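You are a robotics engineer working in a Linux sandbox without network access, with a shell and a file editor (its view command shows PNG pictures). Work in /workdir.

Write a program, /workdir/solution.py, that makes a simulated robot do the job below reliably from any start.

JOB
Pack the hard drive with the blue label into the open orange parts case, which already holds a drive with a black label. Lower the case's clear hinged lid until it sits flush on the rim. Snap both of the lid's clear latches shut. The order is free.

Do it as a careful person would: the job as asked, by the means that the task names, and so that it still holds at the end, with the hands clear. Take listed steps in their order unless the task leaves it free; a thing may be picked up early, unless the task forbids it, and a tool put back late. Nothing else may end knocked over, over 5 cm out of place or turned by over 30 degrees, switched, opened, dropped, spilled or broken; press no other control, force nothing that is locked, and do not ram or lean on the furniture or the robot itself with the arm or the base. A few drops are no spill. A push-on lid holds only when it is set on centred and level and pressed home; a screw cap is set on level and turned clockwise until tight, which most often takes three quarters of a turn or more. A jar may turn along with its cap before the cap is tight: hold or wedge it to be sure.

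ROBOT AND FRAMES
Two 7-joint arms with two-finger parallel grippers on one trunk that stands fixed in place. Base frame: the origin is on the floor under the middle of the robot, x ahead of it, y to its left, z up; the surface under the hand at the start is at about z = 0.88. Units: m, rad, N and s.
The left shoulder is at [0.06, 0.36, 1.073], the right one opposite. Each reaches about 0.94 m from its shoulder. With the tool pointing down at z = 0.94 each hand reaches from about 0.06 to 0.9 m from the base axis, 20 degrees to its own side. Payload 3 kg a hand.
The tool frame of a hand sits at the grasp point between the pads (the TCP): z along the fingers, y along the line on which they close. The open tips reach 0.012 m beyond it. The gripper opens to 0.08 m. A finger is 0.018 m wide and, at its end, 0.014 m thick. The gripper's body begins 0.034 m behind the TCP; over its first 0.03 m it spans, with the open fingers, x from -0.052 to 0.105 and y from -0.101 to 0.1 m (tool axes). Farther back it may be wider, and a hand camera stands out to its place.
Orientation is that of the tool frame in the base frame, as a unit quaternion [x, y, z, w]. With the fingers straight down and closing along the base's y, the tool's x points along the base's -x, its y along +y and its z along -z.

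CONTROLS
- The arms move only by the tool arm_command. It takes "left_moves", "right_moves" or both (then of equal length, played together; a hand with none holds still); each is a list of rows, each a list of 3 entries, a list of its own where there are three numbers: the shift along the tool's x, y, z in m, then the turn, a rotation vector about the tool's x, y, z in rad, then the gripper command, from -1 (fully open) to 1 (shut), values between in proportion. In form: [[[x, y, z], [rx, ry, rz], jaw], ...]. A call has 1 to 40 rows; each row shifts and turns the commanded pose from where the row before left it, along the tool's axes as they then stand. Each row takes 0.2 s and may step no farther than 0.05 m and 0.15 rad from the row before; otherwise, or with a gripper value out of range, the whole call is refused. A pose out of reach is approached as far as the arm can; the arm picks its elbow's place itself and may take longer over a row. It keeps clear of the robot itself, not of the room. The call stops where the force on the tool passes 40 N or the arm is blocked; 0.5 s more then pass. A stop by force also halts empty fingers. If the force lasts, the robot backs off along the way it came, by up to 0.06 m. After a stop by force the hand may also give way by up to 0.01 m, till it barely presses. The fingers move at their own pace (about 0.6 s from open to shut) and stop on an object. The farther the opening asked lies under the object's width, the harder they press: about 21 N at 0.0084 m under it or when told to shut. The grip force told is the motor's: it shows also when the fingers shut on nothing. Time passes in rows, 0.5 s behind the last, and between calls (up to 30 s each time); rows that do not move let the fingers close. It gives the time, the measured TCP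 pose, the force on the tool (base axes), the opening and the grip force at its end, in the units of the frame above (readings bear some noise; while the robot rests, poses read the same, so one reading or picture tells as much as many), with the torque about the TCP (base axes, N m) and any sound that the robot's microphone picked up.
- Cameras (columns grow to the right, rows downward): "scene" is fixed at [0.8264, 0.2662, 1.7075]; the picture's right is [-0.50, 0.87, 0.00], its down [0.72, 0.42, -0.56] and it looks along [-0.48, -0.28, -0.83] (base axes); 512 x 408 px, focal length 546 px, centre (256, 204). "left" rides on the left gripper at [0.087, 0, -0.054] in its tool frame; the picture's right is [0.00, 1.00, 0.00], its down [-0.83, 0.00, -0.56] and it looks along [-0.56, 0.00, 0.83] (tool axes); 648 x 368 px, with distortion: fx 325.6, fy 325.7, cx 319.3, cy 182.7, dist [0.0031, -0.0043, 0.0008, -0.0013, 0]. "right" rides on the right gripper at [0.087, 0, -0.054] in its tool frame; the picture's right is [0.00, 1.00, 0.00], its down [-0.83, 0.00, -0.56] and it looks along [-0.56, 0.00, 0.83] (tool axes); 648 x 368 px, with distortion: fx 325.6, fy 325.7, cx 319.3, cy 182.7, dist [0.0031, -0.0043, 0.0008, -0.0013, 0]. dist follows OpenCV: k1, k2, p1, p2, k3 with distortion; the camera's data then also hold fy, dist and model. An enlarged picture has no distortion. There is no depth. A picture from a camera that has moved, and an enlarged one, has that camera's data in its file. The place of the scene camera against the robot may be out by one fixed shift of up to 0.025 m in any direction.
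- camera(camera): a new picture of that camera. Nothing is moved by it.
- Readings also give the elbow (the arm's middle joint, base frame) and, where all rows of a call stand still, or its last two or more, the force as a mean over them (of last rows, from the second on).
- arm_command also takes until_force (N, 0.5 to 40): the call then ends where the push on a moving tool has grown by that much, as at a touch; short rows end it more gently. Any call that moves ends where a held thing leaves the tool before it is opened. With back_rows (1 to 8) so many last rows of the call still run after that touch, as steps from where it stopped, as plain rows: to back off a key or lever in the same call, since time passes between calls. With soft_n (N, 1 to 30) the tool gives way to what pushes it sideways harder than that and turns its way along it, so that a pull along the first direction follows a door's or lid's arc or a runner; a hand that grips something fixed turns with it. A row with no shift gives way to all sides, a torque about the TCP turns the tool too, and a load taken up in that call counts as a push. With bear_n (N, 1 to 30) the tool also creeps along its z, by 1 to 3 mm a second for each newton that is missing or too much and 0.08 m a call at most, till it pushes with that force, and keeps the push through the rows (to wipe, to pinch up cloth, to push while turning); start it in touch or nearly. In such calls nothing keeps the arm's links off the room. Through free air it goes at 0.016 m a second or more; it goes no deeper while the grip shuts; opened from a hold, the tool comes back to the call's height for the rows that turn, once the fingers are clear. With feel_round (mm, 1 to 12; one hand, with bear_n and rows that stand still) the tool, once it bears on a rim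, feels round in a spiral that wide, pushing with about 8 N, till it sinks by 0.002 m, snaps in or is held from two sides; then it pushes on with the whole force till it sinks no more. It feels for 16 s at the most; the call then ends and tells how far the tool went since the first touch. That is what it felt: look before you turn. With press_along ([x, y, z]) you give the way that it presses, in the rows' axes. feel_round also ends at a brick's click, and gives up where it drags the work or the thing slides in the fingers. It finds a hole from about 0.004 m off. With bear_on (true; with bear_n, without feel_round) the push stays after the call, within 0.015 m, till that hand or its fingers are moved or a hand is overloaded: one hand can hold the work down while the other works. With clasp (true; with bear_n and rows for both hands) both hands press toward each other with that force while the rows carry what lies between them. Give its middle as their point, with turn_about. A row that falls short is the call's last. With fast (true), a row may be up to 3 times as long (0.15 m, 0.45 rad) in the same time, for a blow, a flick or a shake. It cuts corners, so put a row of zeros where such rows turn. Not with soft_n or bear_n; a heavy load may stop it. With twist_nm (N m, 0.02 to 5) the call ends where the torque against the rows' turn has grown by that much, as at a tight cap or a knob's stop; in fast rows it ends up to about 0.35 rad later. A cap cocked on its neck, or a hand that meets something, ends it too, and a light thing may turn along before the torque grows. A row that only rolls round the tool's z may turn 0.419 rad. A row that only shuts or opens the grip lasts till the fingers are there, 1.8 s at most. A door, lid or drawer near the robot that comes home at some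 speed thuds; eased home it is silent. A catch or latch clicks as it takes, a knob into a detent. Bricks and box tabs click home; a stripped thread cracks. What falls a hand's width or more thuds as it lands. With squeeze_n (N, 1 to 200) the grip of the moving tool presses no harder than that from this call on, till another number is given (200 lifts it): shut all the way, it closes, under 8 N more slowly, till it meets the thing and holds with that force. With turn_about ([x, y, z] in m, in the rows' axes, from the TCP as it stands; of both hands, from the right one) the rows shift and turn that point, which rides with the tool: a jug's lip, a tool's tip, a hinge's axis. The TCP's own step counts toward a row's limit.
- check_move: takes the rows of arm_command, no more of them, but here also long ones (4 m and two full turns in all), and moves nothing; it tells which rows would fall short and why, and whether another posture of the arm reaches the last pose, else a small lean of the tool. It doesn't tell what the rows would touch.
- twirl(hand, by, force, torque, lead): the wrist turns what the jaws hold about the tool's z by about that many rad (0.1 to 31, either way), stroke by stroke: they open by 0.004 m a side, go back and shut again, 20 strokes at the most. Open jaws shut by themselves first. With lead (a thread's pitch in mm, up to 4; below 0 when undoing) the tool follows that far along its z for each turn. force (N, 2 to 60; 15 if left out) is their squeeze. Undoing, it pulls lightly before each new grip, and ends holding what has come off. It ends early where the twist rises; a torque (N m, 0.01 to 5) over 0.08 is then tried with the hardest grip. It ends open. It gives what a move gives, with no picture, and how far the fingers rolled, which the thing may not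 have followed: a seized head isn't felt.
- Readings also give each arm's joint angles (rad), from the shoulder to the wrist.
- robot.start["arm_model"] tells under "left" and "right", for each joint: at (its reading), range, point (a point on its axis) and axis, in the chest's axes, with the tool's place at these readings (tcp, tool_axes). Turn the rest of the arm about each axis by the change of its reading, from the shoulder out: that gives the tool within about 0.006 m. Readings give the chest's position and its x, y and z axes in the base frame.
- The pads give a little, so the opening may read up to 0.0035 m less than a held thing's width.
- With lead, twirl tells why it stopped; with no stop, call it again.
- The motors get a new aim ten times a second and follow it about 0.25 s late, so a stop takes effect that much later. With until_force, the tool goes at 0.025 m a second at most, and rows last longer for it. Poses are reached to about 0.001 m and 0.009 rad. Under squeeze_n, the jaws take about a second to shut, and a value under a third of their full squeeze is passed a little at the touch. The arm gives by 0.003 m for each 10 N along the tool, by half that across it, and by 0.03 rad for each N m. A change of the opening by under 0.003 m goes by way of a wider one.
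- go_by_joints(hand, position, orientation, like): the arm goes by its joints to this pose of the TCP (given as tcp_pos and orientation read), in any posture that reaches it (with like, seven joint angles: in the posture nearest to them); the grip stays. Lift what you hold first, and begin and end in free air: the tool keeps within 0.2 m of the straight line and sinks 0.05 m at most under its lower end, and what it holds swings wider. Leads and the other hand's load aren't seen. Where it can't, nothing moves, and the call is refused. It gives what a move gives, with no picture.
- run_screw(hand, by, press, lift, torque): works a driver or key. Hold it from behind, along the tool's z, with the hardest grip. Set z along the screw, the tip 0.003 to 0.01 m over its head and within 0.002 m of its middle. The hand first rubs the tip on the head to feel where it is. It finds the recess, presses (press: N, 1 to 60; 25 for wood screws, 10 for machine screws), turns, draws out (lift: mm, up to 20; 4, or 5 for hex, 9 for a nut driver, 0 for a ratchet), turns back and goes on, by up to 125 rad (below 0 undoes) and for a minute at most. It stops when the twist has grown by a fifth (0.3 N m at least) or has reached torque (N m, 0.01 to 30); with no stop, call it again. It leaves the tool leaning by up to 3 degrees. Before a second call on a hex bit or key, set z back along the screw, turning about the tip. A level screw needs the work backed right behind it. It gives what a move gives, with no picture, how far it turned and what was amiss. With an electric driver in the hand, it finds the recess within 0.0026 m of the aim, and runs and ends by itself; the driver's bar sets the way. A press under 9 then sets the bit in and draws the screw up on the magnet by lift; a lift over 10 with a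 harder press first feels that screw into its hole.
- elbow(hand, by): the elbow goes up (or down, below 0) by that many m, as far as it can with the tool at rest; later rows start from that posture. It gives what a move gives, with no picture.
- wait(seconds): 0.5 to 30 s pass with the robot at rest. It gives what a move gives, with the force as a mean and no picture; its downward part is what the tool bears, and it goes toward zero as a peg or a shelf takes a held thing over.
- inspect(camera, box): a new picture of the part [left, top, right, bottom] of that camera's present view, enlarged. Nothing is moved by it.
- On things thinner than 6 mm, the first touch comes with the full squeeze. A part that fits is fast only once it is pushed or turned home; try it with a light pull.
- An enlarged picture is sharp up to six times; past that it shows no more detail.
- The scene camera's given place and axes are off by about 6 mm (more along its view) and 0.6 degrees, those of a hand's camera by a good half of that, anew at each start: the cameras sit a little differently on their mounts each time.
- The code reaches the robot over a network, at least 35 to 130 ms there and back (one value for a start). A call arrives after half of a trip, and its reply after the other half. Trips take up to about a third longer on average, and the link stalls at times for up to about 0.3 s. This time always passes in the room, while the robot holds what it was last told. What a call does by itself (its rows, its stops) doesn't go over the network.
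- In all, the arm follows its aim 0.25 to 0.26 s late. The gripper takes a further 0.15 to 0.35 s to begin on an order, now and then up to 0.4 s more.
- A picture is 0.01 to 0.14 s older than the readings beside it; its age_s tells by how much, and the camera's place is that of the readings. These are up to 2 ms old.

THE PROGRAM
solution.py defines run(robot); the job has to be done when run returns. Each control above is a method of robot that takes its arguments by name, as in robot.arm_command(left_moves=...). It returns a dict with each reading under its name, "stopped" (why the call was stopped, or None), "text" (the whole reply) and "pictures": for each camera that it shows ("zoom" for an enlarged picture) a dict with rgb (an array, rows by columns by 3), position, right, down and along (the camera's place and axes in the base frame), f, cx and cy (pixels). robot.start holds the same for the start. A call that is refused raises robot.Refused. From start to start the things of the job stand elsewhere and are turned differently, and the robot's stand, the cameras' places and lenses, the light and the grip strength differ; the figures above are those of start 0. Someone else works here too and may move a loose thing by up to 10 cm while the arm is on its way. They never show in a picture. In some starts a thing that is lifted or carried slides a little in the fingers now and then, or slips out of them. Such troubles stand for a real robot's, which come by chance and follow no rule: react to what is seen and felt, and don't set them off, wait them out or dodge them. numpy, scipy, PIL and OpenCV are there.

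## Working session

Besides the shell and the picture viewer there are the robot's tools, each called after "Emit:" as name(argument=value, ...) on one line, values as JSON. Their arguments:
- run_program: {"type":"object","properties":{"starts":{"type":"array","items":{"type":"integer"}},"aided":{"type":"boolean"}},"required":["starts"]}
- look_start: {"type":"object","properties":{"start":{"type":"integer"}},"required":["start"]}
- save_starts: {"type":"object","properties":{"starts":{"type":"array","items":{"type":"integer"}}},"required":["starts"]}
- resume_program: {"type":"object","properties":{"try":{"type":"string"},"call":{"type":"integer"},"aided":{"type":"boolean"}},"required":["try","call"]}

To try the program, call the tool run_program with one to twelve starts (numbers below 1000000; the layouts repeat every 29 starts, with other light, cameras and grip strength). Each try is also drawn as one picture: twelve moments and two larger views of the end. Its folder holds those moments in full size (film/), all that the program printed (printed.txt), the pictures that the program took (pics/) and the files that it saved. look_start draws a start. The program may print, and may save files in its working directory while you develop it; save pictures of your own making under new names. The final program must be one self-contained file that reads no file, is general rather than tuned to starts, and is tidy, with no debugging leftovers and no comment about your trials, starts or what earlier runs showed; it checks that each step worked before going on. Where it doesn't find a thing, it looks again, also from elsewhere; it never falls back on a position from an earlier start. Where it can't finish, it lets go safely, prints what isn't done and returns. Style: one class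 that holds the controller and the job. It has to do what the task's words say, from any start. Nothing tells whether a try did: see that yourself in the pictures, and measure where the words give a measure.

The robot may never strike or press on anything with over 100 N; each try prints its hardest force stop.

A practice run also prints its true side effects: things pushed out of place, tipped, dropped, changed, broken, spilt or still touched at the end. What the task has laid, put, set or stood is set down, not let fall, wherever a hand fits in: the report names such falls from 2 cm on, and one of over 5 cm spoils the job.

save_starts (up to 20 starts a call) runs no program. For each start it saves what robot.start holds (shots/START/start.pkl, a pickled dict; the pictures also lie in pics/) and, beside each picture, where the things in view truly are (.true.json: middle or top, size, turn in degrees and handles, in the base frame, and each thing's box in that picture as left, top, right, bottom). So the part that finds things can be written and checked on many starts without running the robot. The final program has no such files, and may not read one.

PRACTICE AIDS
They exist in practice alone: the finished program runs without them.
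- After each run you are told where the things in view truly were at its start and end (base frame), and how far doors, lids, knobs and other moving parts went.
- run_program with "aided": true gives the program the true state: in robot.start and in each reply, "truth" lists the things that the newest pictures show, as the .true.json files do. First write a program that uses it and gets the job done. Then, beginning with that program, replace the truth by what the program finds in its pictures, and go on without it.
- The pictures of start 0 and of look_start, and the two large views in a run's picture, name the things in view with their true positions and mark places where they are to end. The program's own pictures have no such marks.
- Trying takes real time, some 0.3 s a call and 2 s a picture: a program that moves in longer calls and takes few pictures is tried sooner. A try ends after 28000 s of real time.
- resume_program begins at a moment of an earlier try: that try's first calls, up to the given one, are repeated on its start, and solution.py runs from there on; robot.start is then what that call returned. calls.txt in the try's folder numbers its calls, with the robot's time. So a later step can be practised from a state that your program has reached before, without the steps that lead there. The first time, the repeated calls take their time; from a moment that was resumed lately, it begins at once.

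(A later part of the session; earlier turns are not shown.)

```bash
cd /workdir && wc -l dev/p1.py dev/p2.py && cat dev/p1.py
```

```text
  539 dev/p1.py
  479 dev/p2.py
 1018 total
"""Packs the blue-labelled drive into the parts case, lowers the lid and snaps its latches.

Poses are 4 x 4 matrices. The frames of the case and of the drive lie in the middle of their
undersides, x along their length; the case's y points from the latches to the hinge.
"""
from contextlib import suppress
from itertools import chain, product
from types import SimpleNamespace

import cv2
import numpy as np
from scipy.linalg import block_diag
from scipy.spatial.transform import Rotation

HANDS = ("left", "right")
UP = np.array([0.0, 0.0, 1.0])
BENCH_Z = 0.88
CRUISE_Z = BENCH_Z + 0.24  # the fingertips clear the open lid
PARK = np.array([0.24, 0.56, CRUISE_Z])  # the left hand's; the right one's is opposite
SURVEY = (("right", (0.52, -0.03)), ("right", (0.5, -0.3)), ("left", (0.5, 0.2)))
SURVEY_DISTANCE, VIEW_DISTANCE = 0.52, 0.33
MAX_ROWS = 40

# The hand and the arm.
DOWNWARD = np.diag([-1.0, 1.0, -1.0])
OPEN = 0.08
TIP = 0.012
FINGER = 0.014
CAMERA = np.array([0.087, 0.0, -0.054])
CAMERA_TILT = np.radians(34)
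MOUNT_DOUBT = np.diag([0.003, 0.003, 0.007, 0.006, 0.006, 0.006])
UPPER_ARM, FOREARM, FOREARM_KINK = 0.327, 0.393, 0.21
WRIST_LENGTH, WRIST_OFFSET = 0.207, 0.088

# The drive and its grip.
DRIVE = np.array([0.100, 0.070, 0.0095])
LABEL_HALF = np.array([0.035, 0.026, 0.0])
LABEL_MIDDLE = np.array([0.006, 0.0, 0.009])
LEAN = np.radians(12)  # keeps the hand's body off the open lid
GRASP_Z = 0.014  # the TCP's height when the leaning fingertips touch down

# The case.
RIM_HALF = np.array([0.0984, 0.0543, 0.0])
RIM_Z = 0.0455
STACK_Z = 0.0135  # the top of the drive that is already in it
HINGE = np.array([0.0, 0.0585, 0.050])
LID_TOP_Z = 0.055
LID_OPEN = 92  # degrees
LATCH_X = 0.061
LATCH_PIVOT = np.array([0.0, -0.0605, 0.052])
LATCH_REACH = 0.143  # from the hinge to the tip of an open latch
LATCH_LEAN = np.radians(25)
FORK = 0.04  # the opening with which the fingers straddle the lid
CASE_BOXES = np.array([[(-0.105, -0.062, 0), (0.105, -0.054, 0.046)],
                       [(-0.105, -0.062, 0), (-0.096, 0.062, 0.046)],
                       [(0.096, -0.062, 0), (0.105, 0.062, 0.046)],
                       [(-0.105, 0.055, 0), (0.105, 0.072, 0.168)],
                       [(-0.082, 0.055, 0), (0.082, 0.068, 0.194)]])

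# How far a fit may shift and turn a thing in its own frame.
LEVEL = (0.02, 0.02, 0.001, 0.0, 0.0, 0.2)
ANYHOW = (0.02, 0.02, 0.02, 0.4, 0.4, 0.2)
IN_HAND = (0.005, 0.002, 0.006, 0.05, 0.15, 0.03)
AJAR = (0.002, 0.002, 0.004, 0.05, 0.0, 0.0)


# Geometry

def pose(position=(0, 0, 0), turn=(0, 0, 0)):
    frame = np.eye(4)
    frame[:3, :3] = Rotation.from_rotvec(turn).as_matrix()
    frame[:3, 3] = position
    return frame


def tool_pose(position, yaw, lean=0.0):
    """Fingers down. At yaw 0 the camera is on the robot's side; the hand leans to that side."""
    frame = pose(position, yaw * UP) @ pose(turn=(0, -lean, 0))
    frame[:3, :3] = frame[:3, :3] @ DOWNWARD
    return frame


def gaze(target, yaw, tilt, distance):
    """The tool pose from which the hand's camera sees the target a little above the fingers."""
    frame = tool_pose((0, 0, 0), yaw, tilt - CAMERA_TILT)
    sight = CAMERA_TILT - 0.08
    frame[:3, 3] = target - distance * frame[:3, :3] @ (-np.sin(sight), 0, np.cos(sight))
    return frame @ pose(-CAMERA)


def raised(frame, by):
    return pose(UP * by) @ frame


def at_height(frame, z):
    return raised(frame, z - frame[2, 3])


def place(frame, points):
    return np.asarray(points) @ frame[:3, :3].T + frame[:3, 3]


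def relative(frame, points):
    return (np.asarray(points) - frame[:3, 3]) @ frame[:3, :3]


def apart(one, other):
    return np.linalg.norm(one[:3, 3] - other[:3, 3])


def wrap(angle):
    return (angle + np.pi) % (2 * np.pi) - np.pi


def heading(frame):
    return np.arctan2(frame[1, 0], frame[0, 0])


def yaw_and_lean(tool):
    turn = Rotation.from_matrix(tool[:3, :3] @ DOWNWARD)
    _, _, z, w = turn.as_quat()
    yaw = wrap(2 * np.arctan2(z, w))
    return yaw, (Rotation.from_rotvec(-yaw * UP) * turn).as_rotvec()


def yaw_of(tool):
    return yaw_and_lean(tool)[0]


def upright(tool, z):
    return tool_pose((tool[0, 3], tool[1, 3], z), yaw_of(tool))


def line(start, goal, step=0.035, turn=None):
    """Tool poses, one a row, on the straight way to the goal, turning by that much in yaw."""
    (yaw, lean), (goal_yaw, goal_lean) = yaw_and_lean(start), yaw_and_lean(goal)
    turn = wrap(goal_yaw - yaw) if turn is None else turn
    swing = abs(turn) + np.linalg.norm(goal_lean - lean)
    count = int(max(apart(start, goal) / step, swing / 0.14)) + 1
    return [pose(start[:3, 3] * (1 - t) + goal[:3, 3] * t, (yaw + t * turn) * UP)
            @ pose(turn=lean * (1 - t) + goal_lean * t) @ tool_pose((0, 0, 0), 0)
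            for t in np.arange(1, count + 1) / count]


def block(low, high, pitch=0.012):
    """Points on the faces of a box."""
    axes = [np.linspace(a, b, int(np.ceil((b - a) / pitch)) + 1) for a, b in zip(low, high)]
    grid = np.stack(np.meshgrid(*axes), -1).reshape(-1, 3)
    return grid[(np.isclose(grid, low) | np.isclose(grid, high)).any(1)]


HAND_POINTS = np.vstack([
    block((-0.018, -0.101, -0.045), (0.018, 0.101, -0.032)),
    block((-0.032, -0.104, -0.107), (0.032, 0.104, -0.06), 0.02),
    block((-0.046, -0.06, -0.25), (0.07, 0.06, -0.107), 0.025),
    block((-0.052, -0.018, -0.08), (-0.025, 0.018, -0.043)),
    block((0.03, -0.014, -0.09), (0.107, 0.014, -0.046)),
    *[block((-0.01, 0.04, -0.032), (0.01, 0.065, -0.015)) * (1, side, 1) for side in (1, -1)],
    *[block((-0.009, 0.04, -0.015), (0.009, 0.054, TIP)) * (1, side, 1) for side in (1, -1)]])
DRIVE_POINTS = block(-DRIVE * (0.5, 0.5, 0), DRIVE * (0.5, 0.5, 1))


def lift_needed(case, points, margin):
    """How far the points must rise to pass over the open case with that margin."""
    local = relative(case, points)[:, None]
    gap = np.maximum(CASE_BOXES[:, 0] - local, local - CASE_BOXES[:, 1])
    over = np.linalg.norm(np.maximum(gap[..., :2], 0), axis=2) < margin
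    return np.max((CASE_BOXES[:, 1, 2] + margin - local[..., 2])[over], initial=0.0)


def over_opening(case, points, slack=0.0):
    return bool((np.abs(relative(case, points))[..., :2] < RIM_HALF[:2] + slack).all())


def is_clear(case, tools):
    """Whether the open hand keeps off the case and the bench in all these poses."""
    points = np.vstack([place(tool, HAND_POINTS) for tool in tools])
    return lift_needed(case, points, 0.003) == 0 and points[:, 2].min() > BENCH_Z - 0.004


def is_packed(case, drive):
    points = place(drive, DRIVE_POINTS)
    return over_opening(case, points, 0.004) and points[:, 2].max() < BENCH_Z + RIM_Z - 0.003


# The arms' reach

def facing(arm, point):
    return np.arctan2(point[1] - arm.shoulder[1], point[0] - arm.shoulder[0])


def winding(arm, tool):
    """About how far from the middle of its range the wrist is rolled in this pose."""
    wrist = tool[:3, 3] - WRIST_LENGTH * tool[:3, 2]
    return wrap(arm.sense * (yaw_of(tool) - facing(arm, wrist)) - arm.mid_roll)


def turn_between(arm, start, goal, wound):
    """The turn in yaw that keeps the wrist within its range, when it starts out wound so far."""
    wound += wrap(winding(arm, start) - wound)
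    turn = wrap(yaw_of(goal) - yaw_of(start))
    whole_turns = round((arm.sense * (winding(arm, goal) - wound) - turn) / (2 * np.pi))
    return turn + 2 * np.pi * whole_turns


def strain(arm, tools):
    """How near the poses take the arm to one of its limits; 1 is about at it."""
    worst = 0.0
    for tool in tools:
        fingers = tool[:3, 2]
        wrist = tool[:3, 3] - WRIST_LENGTH * fingers - arm.shoulder
        outward = wrist - (wrist @ fingers) * fingers
        wrist -= WRIST_OFFSET * outward / np.linalg.norm(outward)
        span, level = np.linalg.norm(wrist), np.linalg.norm(wrist[:2])
        cosine = (span ** 2 + FOREARM ** 2 - UPPER_ARM ** 2) / (2 * span * FOREARM)
        forearm = np.arctan2(wrist[2], level) - np.arccos(min(cosine, 1)) - FOREARM_KINK
        bend = forearm - np.arctan2(fingers[2], fingers[:2] @ wrist[:2] / level)
        stretched, folded = (span - 0.55) / 0.145, (0.33 - span) / 0.12
        straight_wrist, wound_up = (0.8 - bend) / 1.1, (abs(winding(arm, tool)) - 1.9) / 0.8
        worst = max(worst, stretched, folded, straight_wrist, wound_up)
    return worst


# The hand's ways

def approach(drive, yaw):
    """Stops on the way down to the drive, from which its label shows. The last is the grasp."""
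    flip = np.pi * (np.cos(heading(drive) - yaw) < 0)
    stops = [drive @ tool_pose(UP * z, flip, LEAN) for z in (0.11, 0.045, GRASP_Z)]
    return [tool_pose((*drive[:2, 3], CRUISE_Z), yaw_of(stops[0]), -0.15)] + stops


def over_case(case, x, y, z):
    """The tool pose that holds the drive across the case, its underside's middle at this place."""
    return case @ tool_pose((x, y, z + GRASP_Z), np.pi / 2, LEAN)


def carry_ways(case, grasp, held, goal, turn):
    """Ways from the grasp to the goal, round or over the open lid, each as low as it can be."""
    points = np.vstack([HAND_POINTS, place(held, DRIVE_POINTS)])
    end = at_height(goal, grasp[2, 3])
    nearest, farthest = min(grasp[0, 3], goal[0, 3]) - 0.03, max(grasp[0, 3], goal[0, 3] + 0.08)
    vias = [place(case, (radius * np.cos(angle), radius * np.sin(angle), 0))
            for radius in (0.12, 0.22) for angle in np.arange(-6, 2) * np.pi / 5]
    vias = [via for via in vias if nearest <= via[0] <= farthest] + [(grasp + end)[:3, 3] / 2]
    for via, share in product(vias, (0.5, 1.0)):
        middle = tool_pose((*via[:2], grasp[2, 3]), yaw_of(grasp) + share * turn, LEAN)
        flat = ([grasp] + line(grasp, middle, 0.025, share * turn)
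                + line(middle, end, 0.025, (1 - share) * turn))
        lifts = np.array([max(lift_needed(case, place(tool, points), 0.012), 0.03) for tool in flat])
        rows = np.arange(len(flat))
        ramps = 0.025 * np.maximum(abs(rows[:, None] - rows) - 1, 0)
        way = [raised(tool, lift) for tool, lift in zip(flat, (lifts - ramps).max(1))]
        yield line(grasp, way[0], 0.015) + way[1:] + line(way[-1], goal, 0.015)


def effort(arm, way):
    """Low, short ways that keep the arm well within its limits take the least."""
    return max(tool[2, 3] for tool in way) + 0.002 * len(way) + 0.4 * strain(arm, way) ** 6


def drag_shift(case, drive, home):
    """A shift that takes a tilted drive downhill, and a level one away from the case, toward home."""
    downhill = drive[:3, 2] * (1, 1, 0)
    if np.linalg.norm(downhill) > 0.25:
        return 0.035 * downhill / np.linalg.norm(downhill)
    xs = drive[0, 3], home[0, 3]
    shifts = [0.07 * np.array([np.cos(angle), np.sin(angle), 0]) for angle in np.arange(12) * np.pi / 6]
    shifts = [shift for shift in shifts if min(xs) - 0.001 < drive[0, 3] + shift[0] < max(xs) + 0.04]
    return min(shifts, key=lambda shift: apart(pose(shift) @ drive, home)
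               - 3 * min(apart(pose(shift) @ drive, case), 0.25))


def leaning(case, point, side, lean, across=0.0, along=0.0):
    """The fingers close from front to back and lean in from the case's front; the spot on them
    that lies so far backward and so far along them from the TCP is at the point."""
    tilted = case @ pose(point, (lean, 0, 0)) @ pose((0, -across, along))
    return tilted @ tool_pose((0, 0, 0), side * np.pi)


def fork(case, degrees, x, side):
    """Parted fingers astride the lid: the back one pushes it until it tips, then the front one
    bears it by its latch."""
    lid = lid_at(np.eye(4), degrees)
    lean = np.radians(np.interp(degrees, (10, 30, 70, LID_OPEN), (35, 15, 15, 0)))
    push = leaning(case, place(lid, HINGE + (x, -0.107, 0.004)), side, lean, FORK / 2, TIP)
    bear = leaning(case, place(lid, HINGE + (x, -LATCH_REACH, -0.004)), side, lean, -FORK / 2)
    share = np.interp(degrees, (22, 32), (1, 0))
    return share * bear + (1 - share) * push


def on_latch(case, x, side, inward, up):
    """Shut fingers whose back edge is so far in and up from the pivot of a latch."""
    return leaning(case, LATCH_PIVOT + (x, inward, up), side, LATCH_LEAN, FINGER, TIP)


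# Vision

def outline(middle, half, corner, pitch=0.004):
    """Points on the straight parts of a level rectangle's sides, and their outward normals."""
    points, normals = [], []
    for normal in np.array([(1.0, 0, 0), (-1, 0, 0), (0, 1, 0), (0, -1, 0)]):
        along = np.cross(UP, normal)
        reach = abs(along @ half) - corner
        for t in np.linspace(-reach, reach, int(2 * reach / pitch) + 1):
            points.append(middle + normal * half + t * along)
            normals.append(normal)
    return np.array(points), np.array(normals)


def shape(edge, fill, *outlines):
    """An outline across which a view's edge image falls and its fill image goes from 1 to 0."""
    points, normals = (np.vstack(parts) for parts in zip(*outlines))
    return SimpleNamespace(edge=edge, fill=fill, points=points, normals=normals)


RIM = shape("warmth", "orange", outline(UP * RIM_Z, RIM_HALF, 0.018))
LABEL = shape("coolness", "blue", outline(LABEL_MIDDLE, LABEL_HALF, 0.004, 0.003))
LID_PANELS = shape("darkness", "shade",
                   outline((-0.0415, 0, LID_TOP_Z), (0.0525, 0.042, 0), 0.009),
                   outline((0.0645, 0, LID_TOP_Z), (0.0245, 0.042, 0), 0.009))


def view_of(picture, mount):
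    """A picture's camera, corrected by its mount's error, and the images in which things show."""
    frame = np.eye(4)
    frame[:3] = np.column_stack([picture[key] for key in ("right", "down", "along", "position")])
    lens = np.array([[picture["f"], 0, picture["cx"]],
                     [0, picture.get("fy", picture["f"]), picture["cy"]], [0, 0, 1]], float)
    rgb = cv2.GaussianBlur(np.asarray(picture["rgb"], np.float32), (0, 0), 0.7)
    red, green, blue = cv2.split(rgb)
    darkness = -np.log(green + 10)
    images = {"rgb": rgb, "warmth": (red - blue) / 255, "coolness": (blue - red) / 255,
              "darkness": darkness,
              "orange": np.clip(((red - green) / (red + 10) - 0.28) / 0.16, 0, 1),
              "blue": np.clip(((blue - red) / (blue + 10) - 0.18) / 0.16, 0, 1),
              "shade": np.clip(0.5 + 15 * (darkness - cv2.GaussianBlur(darkness, (0, 0), 5)), 0, 1)}
    return SimpleNamespace(frame=frame @ mount, lens=lens, images=images,
                           dist=np.array(picture.get("dist", np.zeros(5)), float))


def project(view, points, correction=np.eye(4)):
    local = relative(view.frame @ correction, points)
    x, y = np.moveaxis(np.clip(local[..., :2] / np.maximum(local[..., 2:], 1e-3), -2, 2), -1, 0)
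    k1, k2, p1, p2, k3 = view.dist
    square = x * x + y * y
    radial = 1 + square * (k1 + square * (k2 + square * k3))
    bent = np.stack([x * radial + 2 * p1 * x * y + p2 * (square + 2 * x * x),
                     y * radial + 2 * p2 * x * y + p1 * (square + 2 * y * y)], -1)
    return bent * np.diag(view.lens)[:2] + view.lens[:2, 2]


def sample(view, image, pixels):
    """An image's values at a list or grid of pixels; NaN outside the picture."""
    grid = np.array(pixels, np.float32, ndmin=3)
    values = cv2.remap(view.images[image], grid, None, cv2.INTER_LINEAR,
                       borderMode=cv2.BORDER_CONSTANT, borderValue=(np.nan,) * 3)
    return values if np.ndim(pixels) == 3 else values[0]


def colour(view, frame, points):
    return np.median(sample(view, "rgb", project(view, place(frame, points))), axis=0)


def patch(xs, ys, z):
    grid = np.meshgrid(np.linspace(*xs, 9), np.linspace(*ys, 9), [z])
    return np.stack(grid, -1).reshape(-1, 3)


def behind_lid(view, case, points):
    """Which points of the case the open lid hides."""
    eye = relative(case, view.frame[:3, 3])
    hidden = (points[:, 1] > 0.05) & (eye[1] > 0.045)
    for y in (0.057, 0.072):
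        share = (y - points[:, 1]) / (eye[1] - points[:, 1] + 1e-9)
        crossing = points + share[:, None] * (eye - points)
        hidden |= (share > 0) & (crossing[:, 2] < 0.196) & (abs(crossing[:, 0]) < 0.11)
    return hidden


def search(views, thing, middle, extent, yaws, pitch=0.003):
    """The best match of a level shape within the extent round the middle: (score, frame)."""
    xs, ys = (np.arange(c - e, c + e, pitch) for c, e in zip(middle, extent))
    grid = np.stack(np.meshgrid(xs, ys, [BENCH_Z + thing.points[0, 2]], indexing="ij"), -1)[:, :, 0]
    tops = np.array([sample(view, thing.fill, project(view, grid)) for view in views])
    top = (np.nansum(tops, 0) / np.maximum(np.isfinite(tops).sum(0), 1)).astype(np.float32)
    radius = int(np.linalg.norm(thing.points[:, :2], axis=1).max() / pitch) + 3
    matches = []
    for yaw in yaws:
        kernel = np.zeros((2 * radius + 1,) * 2, np.float32)
        for side in (-1, 1):
            ring = place(pose(turn=yaw * UP), thing.points + 0.004 * side * thing.normals)
            cells = np.round(ring[:, :2] / pitch).astype(int) + radius
            np.add.at(kernel, tuple(cells.T), -side / len(ring))
        scores = cv2.filter2D(top, -1, kernel, borderType=cv2.BORDER_REPLICATE)
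        row, column = np.unravel_index(scores.argmax(), scores.shape)
        matches.append((scores[row, column], xs[row], ys[column], yaw))
    score, x, y, yaw = max(matches)
    return score, pose((x, y, BENCH_Z), yaw * UP)


def trace(view, thing, frame, correction, reach):
    """Looks for the shape's edge within reach (m) of where each of its points should show."""
    pixels, ahead, outside = (project(view, place(frame, thing.points + 1e-3 * way), correction)
                              for way in (0, np.cross(UP, thing.normals), thing.normals))
    across = (ahead - pixels)[:, ::-1] * (1, -1)
    across *= np.sign((across * (outside - pixels)).sum(1, keepdims=True))
    across /= np.linalg.norm(across, axis=1, keepdims=True) + 1e-9
    scale = view.lens[0, 0] / max(apart(view.frame, frame), 0.05)
    steps = np.arange(-reach * scale - 2.5, reach * scale + 2.5, 0.5)
    profile = sample(view, thing.edge, pixels[:, None] + steps[:, None] * across[:, None])
    fall = np.nan_to_num(profile[:, :-4] - profile[:, 4:])
    peak = np.clip(fall.argmax(1), 1, fall.shape[1] - 2)
    before, at, after = (fall[np.arange(len(peak)), peak + k] for k in (-1, 0, 1))
    refinement = np.clip((before - after) / np.minimum(before - 2 * at + after, -1e-6), -1, 1)
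    found = pixels + (steps[peak + 2] + 0.25 * refinement)[:, None] * across
    inner, outer = (sample(view, thing.fill, found + side * across) for side in (-2.8, 2.8))
    visible = np.isfinite(sample(view, thing.edge, pixels))
    if thing is RIM:
        visible &= ~behind_lid(view, frame, thing.points)
    good = visible & (at > 0.04) & (inner > 0.5) & (outer < 0.5)
    return SimpleNamespace(view=view, points=thing.points[good], found=found[good],
                           across=across[good], visible=visible.sum(), noise=0.4 + 0.0004 * scale)


def fit(views, thing, frame, freedom, reach, doubt=np.zeros((6, 6))):
    """Fits a shape's pose to its edges in the views and, as far as it is in doubt, the camera's mount.

    The result's shares tell for each view how much of the visible outline lies on an edge.
    """
    basis = block_diag(np.diag(freedom), doubt, 0.5)
    values = np.zeros(13)

    def unpack(values):
        x = basis @ values
        return frame @ pose(x[:3], x[3:6]), pose(x[6:9], x[9:12]), x[12]

    def misfits(values):
        moved, correction, bleed = unpack(values)
        return [(((project(t.view, place(moved, t.points), correction) - t.found) * t.across).sum(1)
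                 - bleed) / t.noise for t in traces]

    for span in (reach, reach / 2, 0.001, 0.001):
        traces = [trace(view, thing, *unpack(values)[:2], span) for view in views]
        errors = np.concatenate(misfits(values))
        slopes = np.column_stack([(np.concatenate(misfits(values + 1e-3 * unit)) - errors) / 1e-3
                                  for unit in np.eye(13)])
        for width in (1 + 500 * span, 1 + 150 * span, 1):
            weights = 0.25 / (1 + (errors / width) ** 2)
            information = slopes.T @ (slopes * weights[:, None]) + np.eye(13)
            change = np.linalg.solve(information, slopes.T @ (weights * errors) + values)
            values, errors = values - change, errors - slopes @ change
    moved, correction, _ = unpack(values)
    shares = [(abs(e) < 1.5).sum() / max(t.visible, len(thing.points) / 3)
              for e, t in zip(misfits(values), traces)]
    covariance = (basis @ np.linalg.inv(information) @ basis.T)[6:12, 6:12]
    return SimpleNamespace(frame=moved, shares=np.array(shares), correction=correction,
                           doubt=np.linalg.cholesky(covariance + 1e-10 * np.eye(6)))


def lid_at(case, degrees):
    return case @ pose(HINGE, (-np.radians(degrees), 0, 0)) @ pose(-HINGE)


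def lid_shows(views, case, degrees):
    """How well the lid's panels show where they would be with the lid that far open, from 0 to 1."""
    return fit(views, LID_PANELS, lid_at(case, degrees), AJAR, 0.005, MOUNT_DOUBT).shares.mean()


def stack_x(views, case):
    """Where along the case a second drive rests well on the one that is in it."""
    points = patch((-0.08, 0.08), (-0.02, 0.02), STACK_Z)
    orange = np.array([sample(view, "orange", project(view, place(case, points))) for view in views])
    covered = 1 - np.nan_to_num(orange).max(0)
    return 0.5 * (covered @ points[:, 0]) / max(covered.sum(), 1)


def with_right_end(views, drive):
    """The label lies off the drive's middle: of the two drives that would carry it, the one whose
    nearer end shows as a sharp edge."""
    strip = patch(DRIVE[0] / 2 + np.array([-0.003, 0.003]), (-0.022, 0.022), DRIVE[2])

    def sharpness(view, frame):
        colours = sample(view, "rgb", project(view, place(frame, strip))).reshape(9, 9, 3)
        profile = np.median(np.log(colours + 30), axis=0)
        return np.linalg.norm(profile[3:] - profile[:-3], axis=1).max()

    other = drive @ pose((2 * LABEL_MIDDLE[0], 0, 0), np.pi * UP)
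    votes = [sharpness(view, other) - sharpness(view, drive) for view in views]
    return other if np.nansum(votes) > 0 else drive


def label_poses(view):
    """Rough poses of a drive for each blue quadrangle that could be its label on or near the bench."""
    corners = LABEL_HALF * [(1, 1, 0), (1, -1, 0), (-1, -1, 0), (-1, 1, 0)]
    mask = cv2.morphologyEx(np.uint8(view.images["blue"] > 0.5), cv2.MORPH_CLOSE, np.ones((3, 3)))
    for contour in cv2.findContours(mask, cv2.RETR_EXTERNAL, cv2.CHAIN_APPROX_SIMPLE)[0]:
        hull = cv2.convexHull(contour)
        quadrangle = cv2.approxPolyDP(hull, 0.04 * cv2.arcLength(hull, True), True)
        if cv2.contourArea(hull) < 300 or len(quadrangle) != 4:
            continue
        for first in (0, 1):
            pixels = np.roll(quadrangle, first, axis=0).astype(float)
            _, turns, shifts, _ = cv2.solvePnPGeneric(corners, pixels, view.lens, view.dist,
                                                      flags=cv2.SOLVEPNP_IPPE)
            for turn, shift in zip(turns, shifts):
                label = view.frame @ pose(shift.ravel(), turn.ravel())
                if label[2, 2] > 0.3 and -0.08 < label[2, 3] - BENCH_Z < 0.1:
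                    yield label


def drive_in(view, case):
    """The pose of the blue-labelled drive in a view, or None. A level pose is preferred."""
    eye = view.frame[:3, 3]
    best, best_score = None, 0.75
    for label in label_poses(view):
        sight = (label[:3, 3] - eye) / (label[2, 3] - eye[2])
        on_bench, on_stack = (eye + sight * (BENCH_Z + z + LABEL_MIDDLE[2] - eye[2])
                              for z in (0, STACK_Z))
        level = pose(on_stack if over_opening(case, on_stack) else on_bench, heading(label) * UP)
        for guess, freedom, handicap in ((level, LEVEL, 0.0), (label, ANYHOW, 0.1)):
            found = fit([view], LABEL, guess @ pose(-LABEL_MIDDLE), freedom, 0.005)
            margin = colour(view, found.frame, LABEL.points + 0.005 * LABEL.normals)
            metal = np.ptp(margin) < 0.36 * margin.max()
            score = found.shares[0] - handicap
            if metal and score > best_score and -0.01 < found.frame[2, 3] - BENCH_Z < 0.07:
                best, best_score = found.frame, score
    return None if best is None else with_right_end([view], best)


def latch_sticks_out(view, case, x):
    """Whether all three free sides of an open latch show in front of the shut lid."""
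    points, normals = outline((x, -0.073, LATCH_PIVOT[2]), (0.0155, 0.0125, 0), 0.005, 0.001)
    inner, outer = (np.log(sample(view, "rgb", project(view, place(case, points + way * normals))) + 30)
                    for way in (-0.003, 0.003))
    sides = normals[:, 0] > 0.5, normals[:, 0] < -0.5, normals[:, 1] < -0.5
    return all(np.linalg.norm(np.median((inner - outer)[side], axis=0)) > 0.08 for side in sides)
```

```bash
cd /workdir && cat dev/p2.py
```

```text
class Job:
    """Works with one arm at a time while the other is parked."""

    def __init__(self, robot):
        self.robot = robot
        self.state = robot.start
        self.arms = {hand: self.describe(hand) for hand in HANDS}
        self.arm = self.arms["left"]
        self.case = None
        self.stack_x = 0.0
        self.drive = None  # where the drive was last seen or let go
        self.held = None  # the drive's pose in the tool's frame, while it is gripped

    def run(self):
        steps = [("pack the drive", self.pack_drive), ("lower the lid", self.close_lid),
                 ("snap the latches", self.snap_latches)]
        for index, (_, step) in enumerate(steps):
            try:
                step()
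            except (RuntimeError, self.robot.Refused) as reason:
                print(f"Not done: {', '.join(name for name, _ in steps[index:])} ({reason}).")
                with suppress(RuntimeError, self.robot.Refused):
                    self.let_go()
                return
        print("The drive is packed, the lid is flush and both latches are shut.")

    # The controller

    def describe(self, hand):
        model = self.state["arm_model"][hand]
        return SimpleNamespace(
            name=hand, aim=self.measured(hand), jaw=-1.0, rest=model["at"],
            shoulder=np.add(self.state["chest position"], model["point"][0]),
            sense=np.sign(model["axis"][6][2]), mid_roll=np.mean(model["range"][6]),
            mount=np.eye(4), doubt=MOUNT_DOUBT, calibrated=False)

    def reading(self, name, hand=None):
        return self.state[f"{hand or self.arm.name}_{name}"]

    def measured(self, hand=None):
        turn = Rotation.from_quat(self.reading("orientation", hand))
        return pose(self.reading("tcp_pos", hand), turn.as_rotvec())

    def rows(self, way):
        steps = [np.linalg.inv(last) @ tool for last, tool in zip([self.arm.aim] + way, way)]
        return {f"{self.arm.name}_moves": [
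            [step[:3, 3].tolist(), Rotation.from_matrix(step[:3, :3]).as_rotvec().tolist(), self.arm.jaw]
            for step in steps]}

    def reachable(self, way):
        stride = len(way) // MAX_ROWS + 1
        return "short" not in self.robot.check_move(**self.rows(way[::-stride][::-1]))["text"]

    def play(self, way, **options):
        """Moves the tool through the poses; False if it was stopped or fell short."""
        for first in range(0, len(way), MAX_ROWS):
            part = way[first:first + MAX_ROWS]
            self.state = self.robot.arm_command(**self.rows(part), **options)
            if self.state["stopped"] or "out of reach" in self.state["text"]:
                self.arm.aim = self.measured()
                return False
            self.arm.aim = part[-1]
        return True

    def move(self, goal, step=0.035, **options):
        return self.play(line(self.arm.aim, goal, step), **options)

    def settle(self):
        """Takes up what the arm rests short of its aim."""
        aim = self.arm.aim
        for _ in range(3):
            error = (self.measured() - aim)[:3, 3]
            if np.linalg.norm(error) < 0.001:
                return
            self.arm.aim = pose(0.6 * error) @ aim
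            self.play([aim])

    def touch(self, goal, beyond):
        """Goes to the goal and that much lower, until it feels something. Gives its height over it."""
        near = raised(goal, 0.006)
        self.play(line(self.arm.aim, near) + line(near, raised(goal, -beyond), 0.002), until_force=4)
        return self.measured()[2, 3] - goal[2, 3]

    def grip(self, opening):
        self.arm.jaw = 1 - 2 * opening / OPEN
        self.play([self.arm.aim])

    def holds_drive(self):
        return self.held is not None and abs(self.reading("opening") - DRIVE[1]) < 0.006

    def route(self, goal):
        """The way to the goal over everything on the bench."""
        start = self.arm.aim
        z = max(CRUISE_Z, min(start[2, 3], goal[2, 3]))
        up, over = (upright(tool, z) if tool[2, 3] < z - 0.003 else at_height(tool, z)
                    for tool in (start, goal))
        turn = turn_between(self.arm, up, over, self.reading("joint angles")[6] - self.arm.mid_roll)
        return line(start, up) + line(up, over, 0.045, turn) + line(over, goal)

    def fly(self, goal):
        way = self.route(goal)
        return self.reachable(way) and self.play(way)

    def rise(self):
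        """Lifts the hand straight up and sets it upright, by the joints if the wrist has turned over."""
        goal = upright(self.arm.aim, max(self.arm.aim[2, 3], CRUISE_Z))
        self.move(at_height(self.arm.aim, goal[2, 3]))
        if self.reachable(line(self.arm.aim, goal)):
            self.move(goal)
            return
        with suppress(self.robot.Refused):
            self.state = self.robot.go_by_joints(
                hand=self.arm.name, position=goal[:3, 3].tolist(), like=self.arm.rest,
                orientation=Rotation.from_matrix(goal[:3, :3]).as_quat().tolist())
            self.arm.aim = self.measured()

    def use(self, arm):
        if arm is not self.arm:
            if not self.fly(tool_pose(PARK * (1, np.sign(self.arm.shoulder[1]), 1), 0)):
                raise RuntimeError(f"the {self.arm.name} arm can't be parked")
            self.arm = arm

    def release(self):
        self.drive, self.held = self.measured() @ self.held, None
        self.grip(DRIVE[1] + 0.008)
        self.move(raised(self.arm.aim, 0.05), 0.02)

    def let_go(self):
        """Sets down whatever the hand still holds, and lifts it clear."""
        if self.holds_drive():
            self.touch(at_height(self.arm.aim, BENCH_Z + GRASP_Z), 0.005)
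        if self.held is not None:
            self.release()
        self.rise()
        self.grip(OPEN)

    # Looking

    def look(self):
        picture = self.robot.camera(camera=self.arm.name)["pictures"][self.arm.name]
        return view_of(picture, self.arm.mount)

    def views(self, spot, yaws=None, distance=VIEW_DISTANCE):
        """Looks at the spot from one side after another, as far as the arm gets there."""
        if yaws is None:
            yaws = facing(self.arm, spot) + self.arm.sense * np.array([0, 1.4, -1.4, -2.8])
        for yaw in yaws:
            if any(self.fly(gaze(spot, yaw, tilt, distance * share))
                   for share, tilt in product((1, 0.82), (0.4, 0.25, 0.55, 0.1))):
                yield self.look()

    def survey(self):
        """Wide views of one part of the bench after another."""
        for hand, spot in SURVEY:
            self.use(self.arms[hand])
            yield from self.views(np.array([*spot, BENCH_Z]), (0.0, 0.7, -0.7), SURVEY_DISTANCE)

    def find_case(self):
        for view in self.survey():
            score, rough = search([view], RIM, (0.52, 0), (0.35, 0.6), np.arange(0, np.pi, 0.06))
            if score < 0.25:
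                continue
            self.drive = drive_in(view, rough) if self.drive is None else self.drive
            things = [thing for thing in (rough, self.drive) if thing is not None]
            self.use(min(self.arms.values(), key=lambda arm: max(
                apart(pose(arm.shoulder), thing) for thing in things)))
            if self.measure_case(rough):
                return
        raise RuntimeError("the case was not found")

    def measure_case(self, rough):
        """Measures the open case and the camera's mount together, from views all round the case."""
        views = list(self.views(place(rough, UP * RIM_Z)))
        if len(views) < 2:
            return False
        _, rough = search(views, RIM, rough[:2, 3], (0.15, 0.15), np.arange(0, np.pi, 0.06))
        rough = fit(views, RIM, rough, LEVEL, 0.01, self.arm.doubt).frame
        fits = [fit(views, RIM, rough @ pose(turn=turn * UP), LEVEL, 0.003, self.arm.doubt)
                for turn in (0, np.pi)]
        if self.case is None:
            found = max(fits, key=lambda one: one.shares.mean() + lid_shows(views, one.frame, LID_OPEN))
            self.stack_x = stack_x(views, found.frame)
        else:
            found = max(fits, key=lambda one: one.frame[:3, 0] @ self.case[:3, 0])
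        if found.shares.min() < 0.5:
            return False
        self.case = found.frame
        self.adjust_mount(found)
        self.arm.calibrated = True
        return True

    def adjust_mount(self, found):
        self.arm.mount, self.arm.doubt = self.arm.mount @ found.correction, found.doubt

    def follow_case(self):
        """Brings the open case's pose up to date; False if it isn't seen."""
        if self.arm.calibrated:
            for view in self.views(place(self.case, UP * RIM_Z), [heading(self.case) + np.pi / 2]):
                found = fit([view], RIM, self.case, LEVEL, 0.008)
                if found.shares[0] > 0.7:
                    self.case = found.frame
                    return True
        return self.measure_case(self.case)

    def find_drive(self):
        """Looks for the drive where it last was, then all over the bench."""
        nearby = []
        if self.drive is not None:
            spot = at_height(self.drive, BENCH_Z + RIM_Z)[:3, 3]
            sides = heading(self.case) + np.array([0.5, 0, 1]) * np.pi
            nearby = self.views(spot, sides if over_opening(self.case, spot, 0.03) else None)
        for view in chain(nearby, self.survey()):
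            drive = drive_in(view, self.case)
            if drive is not None:
                self.drive = drive
                return
        raise RuntimeError("the drive with the blue label was not found")

    # The drive

    def pack_drive(self):
        self.find_case()
        if self.drive is None:
            self.find_drive()
        home = self.drive
        for _ in range(10):
            plan = self.choose_plan()
            set_down = False
            if plan is None or self.close_in(plan.yaw):
                if plan is not None and self.is_astride(plan.yaw):
                    set_down = self.grasp() and self.carry(plan.way)
                elif is_packed(self.case, self.drive):
                    set_down = True
                else:
                    self.drag(home)
            self.let_go()
            self.find_drive()
            if set_down and is_packed(self.case, self.drive):
                return
        raise RuntimeError("the drive would not go into the case")

    def plans(self):
        """For each arm and each clear grasp, the best way of carrying the drive over the case."""
        entry, hover = (over_case(self.case, self.stack_x, y, RIM_Z + 0.013) for y in (-0.012, -0.003))
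        for arm, yaw in product(self.arms.values(), heading(self.drive) + np.array([0, np.pi])):
            stops = approach(self.drive, yaw)
            descent = [tool for stop, after in zip(stops, stops[1:]) for tool in line(stop, after)]
            if not is_clear(self.case, descent):
                continue
            grasp = stops[-1]
            turn = turn_between(arm, grasp, entry, winding(arm, grasp))
            ways = carry_ways(self.case, grasp, np.linalg.inv(grasp) @ self.drive, entry, turn)
            way = min(ways, key=lambda way: effort(arm, way)) + [hover]
            cost = effort(arm, way) + 0.2 * strain(arm, stops) ** 6 + 0.03 * (arm is not self.arm)
            yield SimpleNamespace(arm=arm, yaw=yaw, start=stops[0], descent=descent, way=way, cost=cost)

    def choose_plan(self):
        """The best plan that its arm can follow, with that arm in use; None if there is none."""
        for plan in sorted(self.plans(), key=lambda plan: plan.cost):
            self.use(plan.arm)
            if ((self.arm.calibrated or self.measure_case(self.case))
                    and self.reachable(self.route(plan.start) + plan.descent + plan.way)):
                return plan
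        return None

    def close_in(self, yaw):
        """Brings the open fingers down round the drive, measuring it anew at each stop.

        False as soon as the views disagree, as they do when the drive is moved.
        """
        planned = self.drive
        if not self.fly(approach(planned, yaw)[0]):
            return False
        views = [self.look()]
        seen = drive_in(views[0], self.case)
        if seen is None or apart(seen, planned) > 0.02:
            return False
        self.drive = seen
        for stop in (1, 2, 3):
            goal = approach(self.drive, yaw)[stop]
            if stop == 3:
                self.move(approach(self.drive, yaw)[2])
                self.settle()
                self.touch(goal, 0.002)
            elif not self.move(goal):
                return False
            views.append(self.look())
            fits = (fit(views, LABEL, self.drive, freedom, 0.008, self.arm.doubt)
                    for freedom in (LEVEL, ANYHOW))
            found = next((found for found in fits if found.shares.min() > 0.65), None)
            if found is None:
                return False
            self.drive = with_right_end(views[:3], found.frame)
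        self.adjust_mount(found)
        return True

    def is_astride(self, yaw):
        """Whether both fingertips got down beside the drive."""
        return self.measured()[2, 3] < approach(self.drive, yaw)[-1][2, 3] + 0.005

    def grasp(self):
        self.held = np.linalg.inv(self.measured()) @ self.drive
        self.grip(0)
        return self.holds_drive()

    def carry(self, way):
        """Carries the drive over and sets it in. Where that fails, takes it back the same way."""
        if self.move(way[0]) and self.play(way[1:]):
            for _ in range(2):
                if self.holds_drive() and self.lower_drive():
                    self.release()
                    return True
                if self.holds_drive():
                    self.move(way[-1])
        if self.holds_drive():
            reached = np.argmin([apart(tool, self.arm.aim) for tool in way])
            if self.move(way[reached]):
                self.play(way[:reached][::-1])
            self.let_go()
            if not self.follow_case():
                self.find_case()
        return False

    def lower_drive(self):
        """Centres the drive over the case, as it now sits in the fingers, and lowers it till it rests."""
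        view = self.look()
        drive = fit([view], LABEL, self.measured() @ self.held, IN_HAND, 0.008)
        rim = fit([view], RIM, self.case, LEVEL, 0.004)
        if drive.shares[0] < 0.6 or rim.shares[0] < 0.2 or apart(rim.frame, self.case) > 0.006:
            return False
        self.held = np.linalg.inv(self.measured()) @ drive.frame
        goal = over_case(self.case, self.stack_x, 0, STACK_Z)
        goal[:3, 3] += place(self.case, (self.stack_x, 0, STACK_Z)) - (goal @ self.held)[:3, 3]
        self.move(at_height(goal, self.arm.aim[2, 3]))
        self.settle()
        return self.touch(goal, STACK_Z) < 0.012 and self.holds_drive()

    def drag(self, home):
        """Slides a drive that can't be gripped where it lies, with shut fingers on its top."""
        self.let_go()
        shift = pose(drag_shift(self.case, self.drive, home))
        top = place(self.drive, UP * DRIVE[2]) + UP * TIP
        presses = [(arm, tool_pose(top, yaw)) for arm in self.arms.values()
                   for yaw in heading(self.case) + np.arange(4) * np.pi / 2]
        for arm, press in sorted(presses, key=lambda item: strain(item[0], [item[1], shift @ item[1]])):
            way = line(press, shift @ press, 0.008)
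            body = HAND_POINTS[HAND_POINTS[:, 2] < -0.03]
            if any(lift_needed(self.case, place(tool, body), 0.003) for tool in [press] + way):
                continue
            self.use(arm)
            if self.fly(raised(press, 0.03)):
                self.grip(0)
                self.touch(press, 0.015)
                self.move(shift @ self.arm.aim, 0.008, bear_n=5)
                self.drive = shift @ self.drive
                return
        raise RuntimeError("the drive lies where it can't be gripped")

    # The lid and its latches

    def close_lid(self):
        degrees = LID_OPEN
        for _ in range(3):
            if degrees > 25:
                self.lower_lid(degrees, *self.choose_fork(degrees))
            if self.see_shut_lid() is not None and self.press_lid():
                return
            self.measure_case(self.case)
            views = list(self.views(place(self.case, UP * RIM_Z)))
            if not views:
                break
            degrees = max(range(0, LID_OPEN + 1, 4), key=lambda angle: lid_shows(views, self.case, angle))
        raise RuntimeError("the lid does not sit flush")

    def choose_fork(self, degrees):
        """Takes the arm that suits the lid best. Gives the latch and the hand's side to lower it by."""
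        def sweep(x, side):
            arc = [fork(self.case, angle, x, side) for angle in range(degrees, -1, -4)]
            return arc + line(arc[-1], on_latch(self.case, -x, side, 0, 0))

        def cost(choice):
            arm, x, side = choice
            return strain(arm, sweep(x, side)) ** 4 + 0.2 * (arm is not self.arm)

        for arm, x, side in sorted(product(self.arms.values(), (-LATCH_X, LATCH_X), (0, 1)), key=cost):
            self.use(arm)
            way = sweep(x, side)
            if self.reachable(self.route(way[0]) + way) and (degrees < LID_OPEN or self.follow_case()):
                return x, side
        raise RuntimeError("the lid is out of reach or out of sight")

    def lower_lid(self, degrees, x, side):
        """Guides the lid down between parted fingers, so that it never falls."""
        def arc(first, last, pitch):
            angles = np.arange(min(first, degrees), last - 0.1, -pitch)
            return [fork(self.case, angle, x, side) for angle in angles]

        entry = fork(self.case, degrees + 4, x, side)
        self.grip(FORK)
        if self.fly(entry @ pose(-0.05 * UP)):
            self.settle()
            going = self.move(entry, 0.01, until_force=8)
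            for leg in (arc(LID_OPEN, 44, 3), arc(42, 10, 2), arc(9, 3, 1)):
                if going:
                    self.settle()
                    going = self.play(leg)
            if going:
                self.play(arc(2.75, -3, 0.25), until_force=4)
            self.move(pose(self.case[:3, :3] @ (0, -0.025, 0.012)) @ self.arm.aim if going
                      else self.arm.aim @ pose(-0.05 * UP), 0.004)
        self.let_go()

    def see_shut_lid(self):
        """A view of the lid lying on the case, with the case's pose taken from it; else None."""
        yaws = sorted(heading(self.case) + np.array([0, np.pi]),
                      key=lambda yaw: abs(winding(self.arm, tool_pose(self.case[:3, 3], yaw))))
        for view in self.views(place(self.case, UP * LID_TOP_Z), yaws, 0.3):
            headings = heading(self.case) + np.arange(-0.6, 0.6, 0.04)
            _, rough = search([view], LID_PANELS, self.case[:2, 3], (0.12, 0.12), headings)
            found = fit([view], LID_PANELS, rough, LEVEL, 0.006)
            if found.shares[0] > 0.75:
                self.case = found.frame
                return view
        return None

    def easier_side(self):
        return min((0, 1), key=lambda side: abs(winding(self.arm, on_latch(self.case, 0, side, 0, 0))))

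    def press_lid(self):
        """Presses lightly on the lid's front edge; True if that lies down on the rim."""
        on_edge = leaning(self.case, (0, -0.048, LID_TOP_Z), self.easier_side(), 0, 0, TIP)
        self.grip(0)
        if not self.fly(raised(on_edge, 0.025)):
            return False
        height = self.touch(on_edge, 0.004)
        self.move(raised(on_edge, 0.025))
        return abs(height) < 0.003

    def snap_latches(self):
        waiting = [-LATCH_X, LATCH_X]
        clicked = set()
        for _ in range(3):
            self.grip(0)
            clicked |= {x for x in waiting if self.snap(x)}
            self.let_go()
            view = self.see_shut_lid()
            if view is None:
                raise RuntimeError("the shut lid is not in view")
            waiting = [x for x in (-LATCH_X, LATCH_X)
                       if x not in clicked or latch_sticks_out(view, self.case, x)]
            if not waiting:
                return
        raise RuntimeError("a latch does not click or still sticks out")

    def snap(self, x):
        """Folds a latch down with the fingers' edge and pushes it in; True if it clicks."""
        side = self.easier_side()

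        def at(inward, up):
            return on_latch(self.case, x, side, inward, up)

        low = self.arm.aim[2, 3] < CRUISE_Z - 0.05
        if not (self.move(at(-0.012, 0.03)) if low else self.fly(at(-0.012, 0.03))):
            return False
        self.move(at(-0.012, 0.012))
        self.settle()
        fold = line(self.arm.aim, at(-0.012, -0.017), 0.004) + line(at(-0.012, -0.019), at(-0.002, -0.019), 0.002)
        clicked = False
        for way in [fold] + [[at(inward, -0.019)] for inward in (0.0, 0.002, 0.004, 0.006)]:
            going = self.play(way)
            clicked = "click" in (self.state.get("heard") or "")
            if clicked or not going:
                break
        self.play(line(self.arm.aim, at(-0.012, -0.019)) + line(at(-0.012, -0.019), at(-0.02, 0.03)))
        return clicked


def run(robot):
    Job(robot).run()
```

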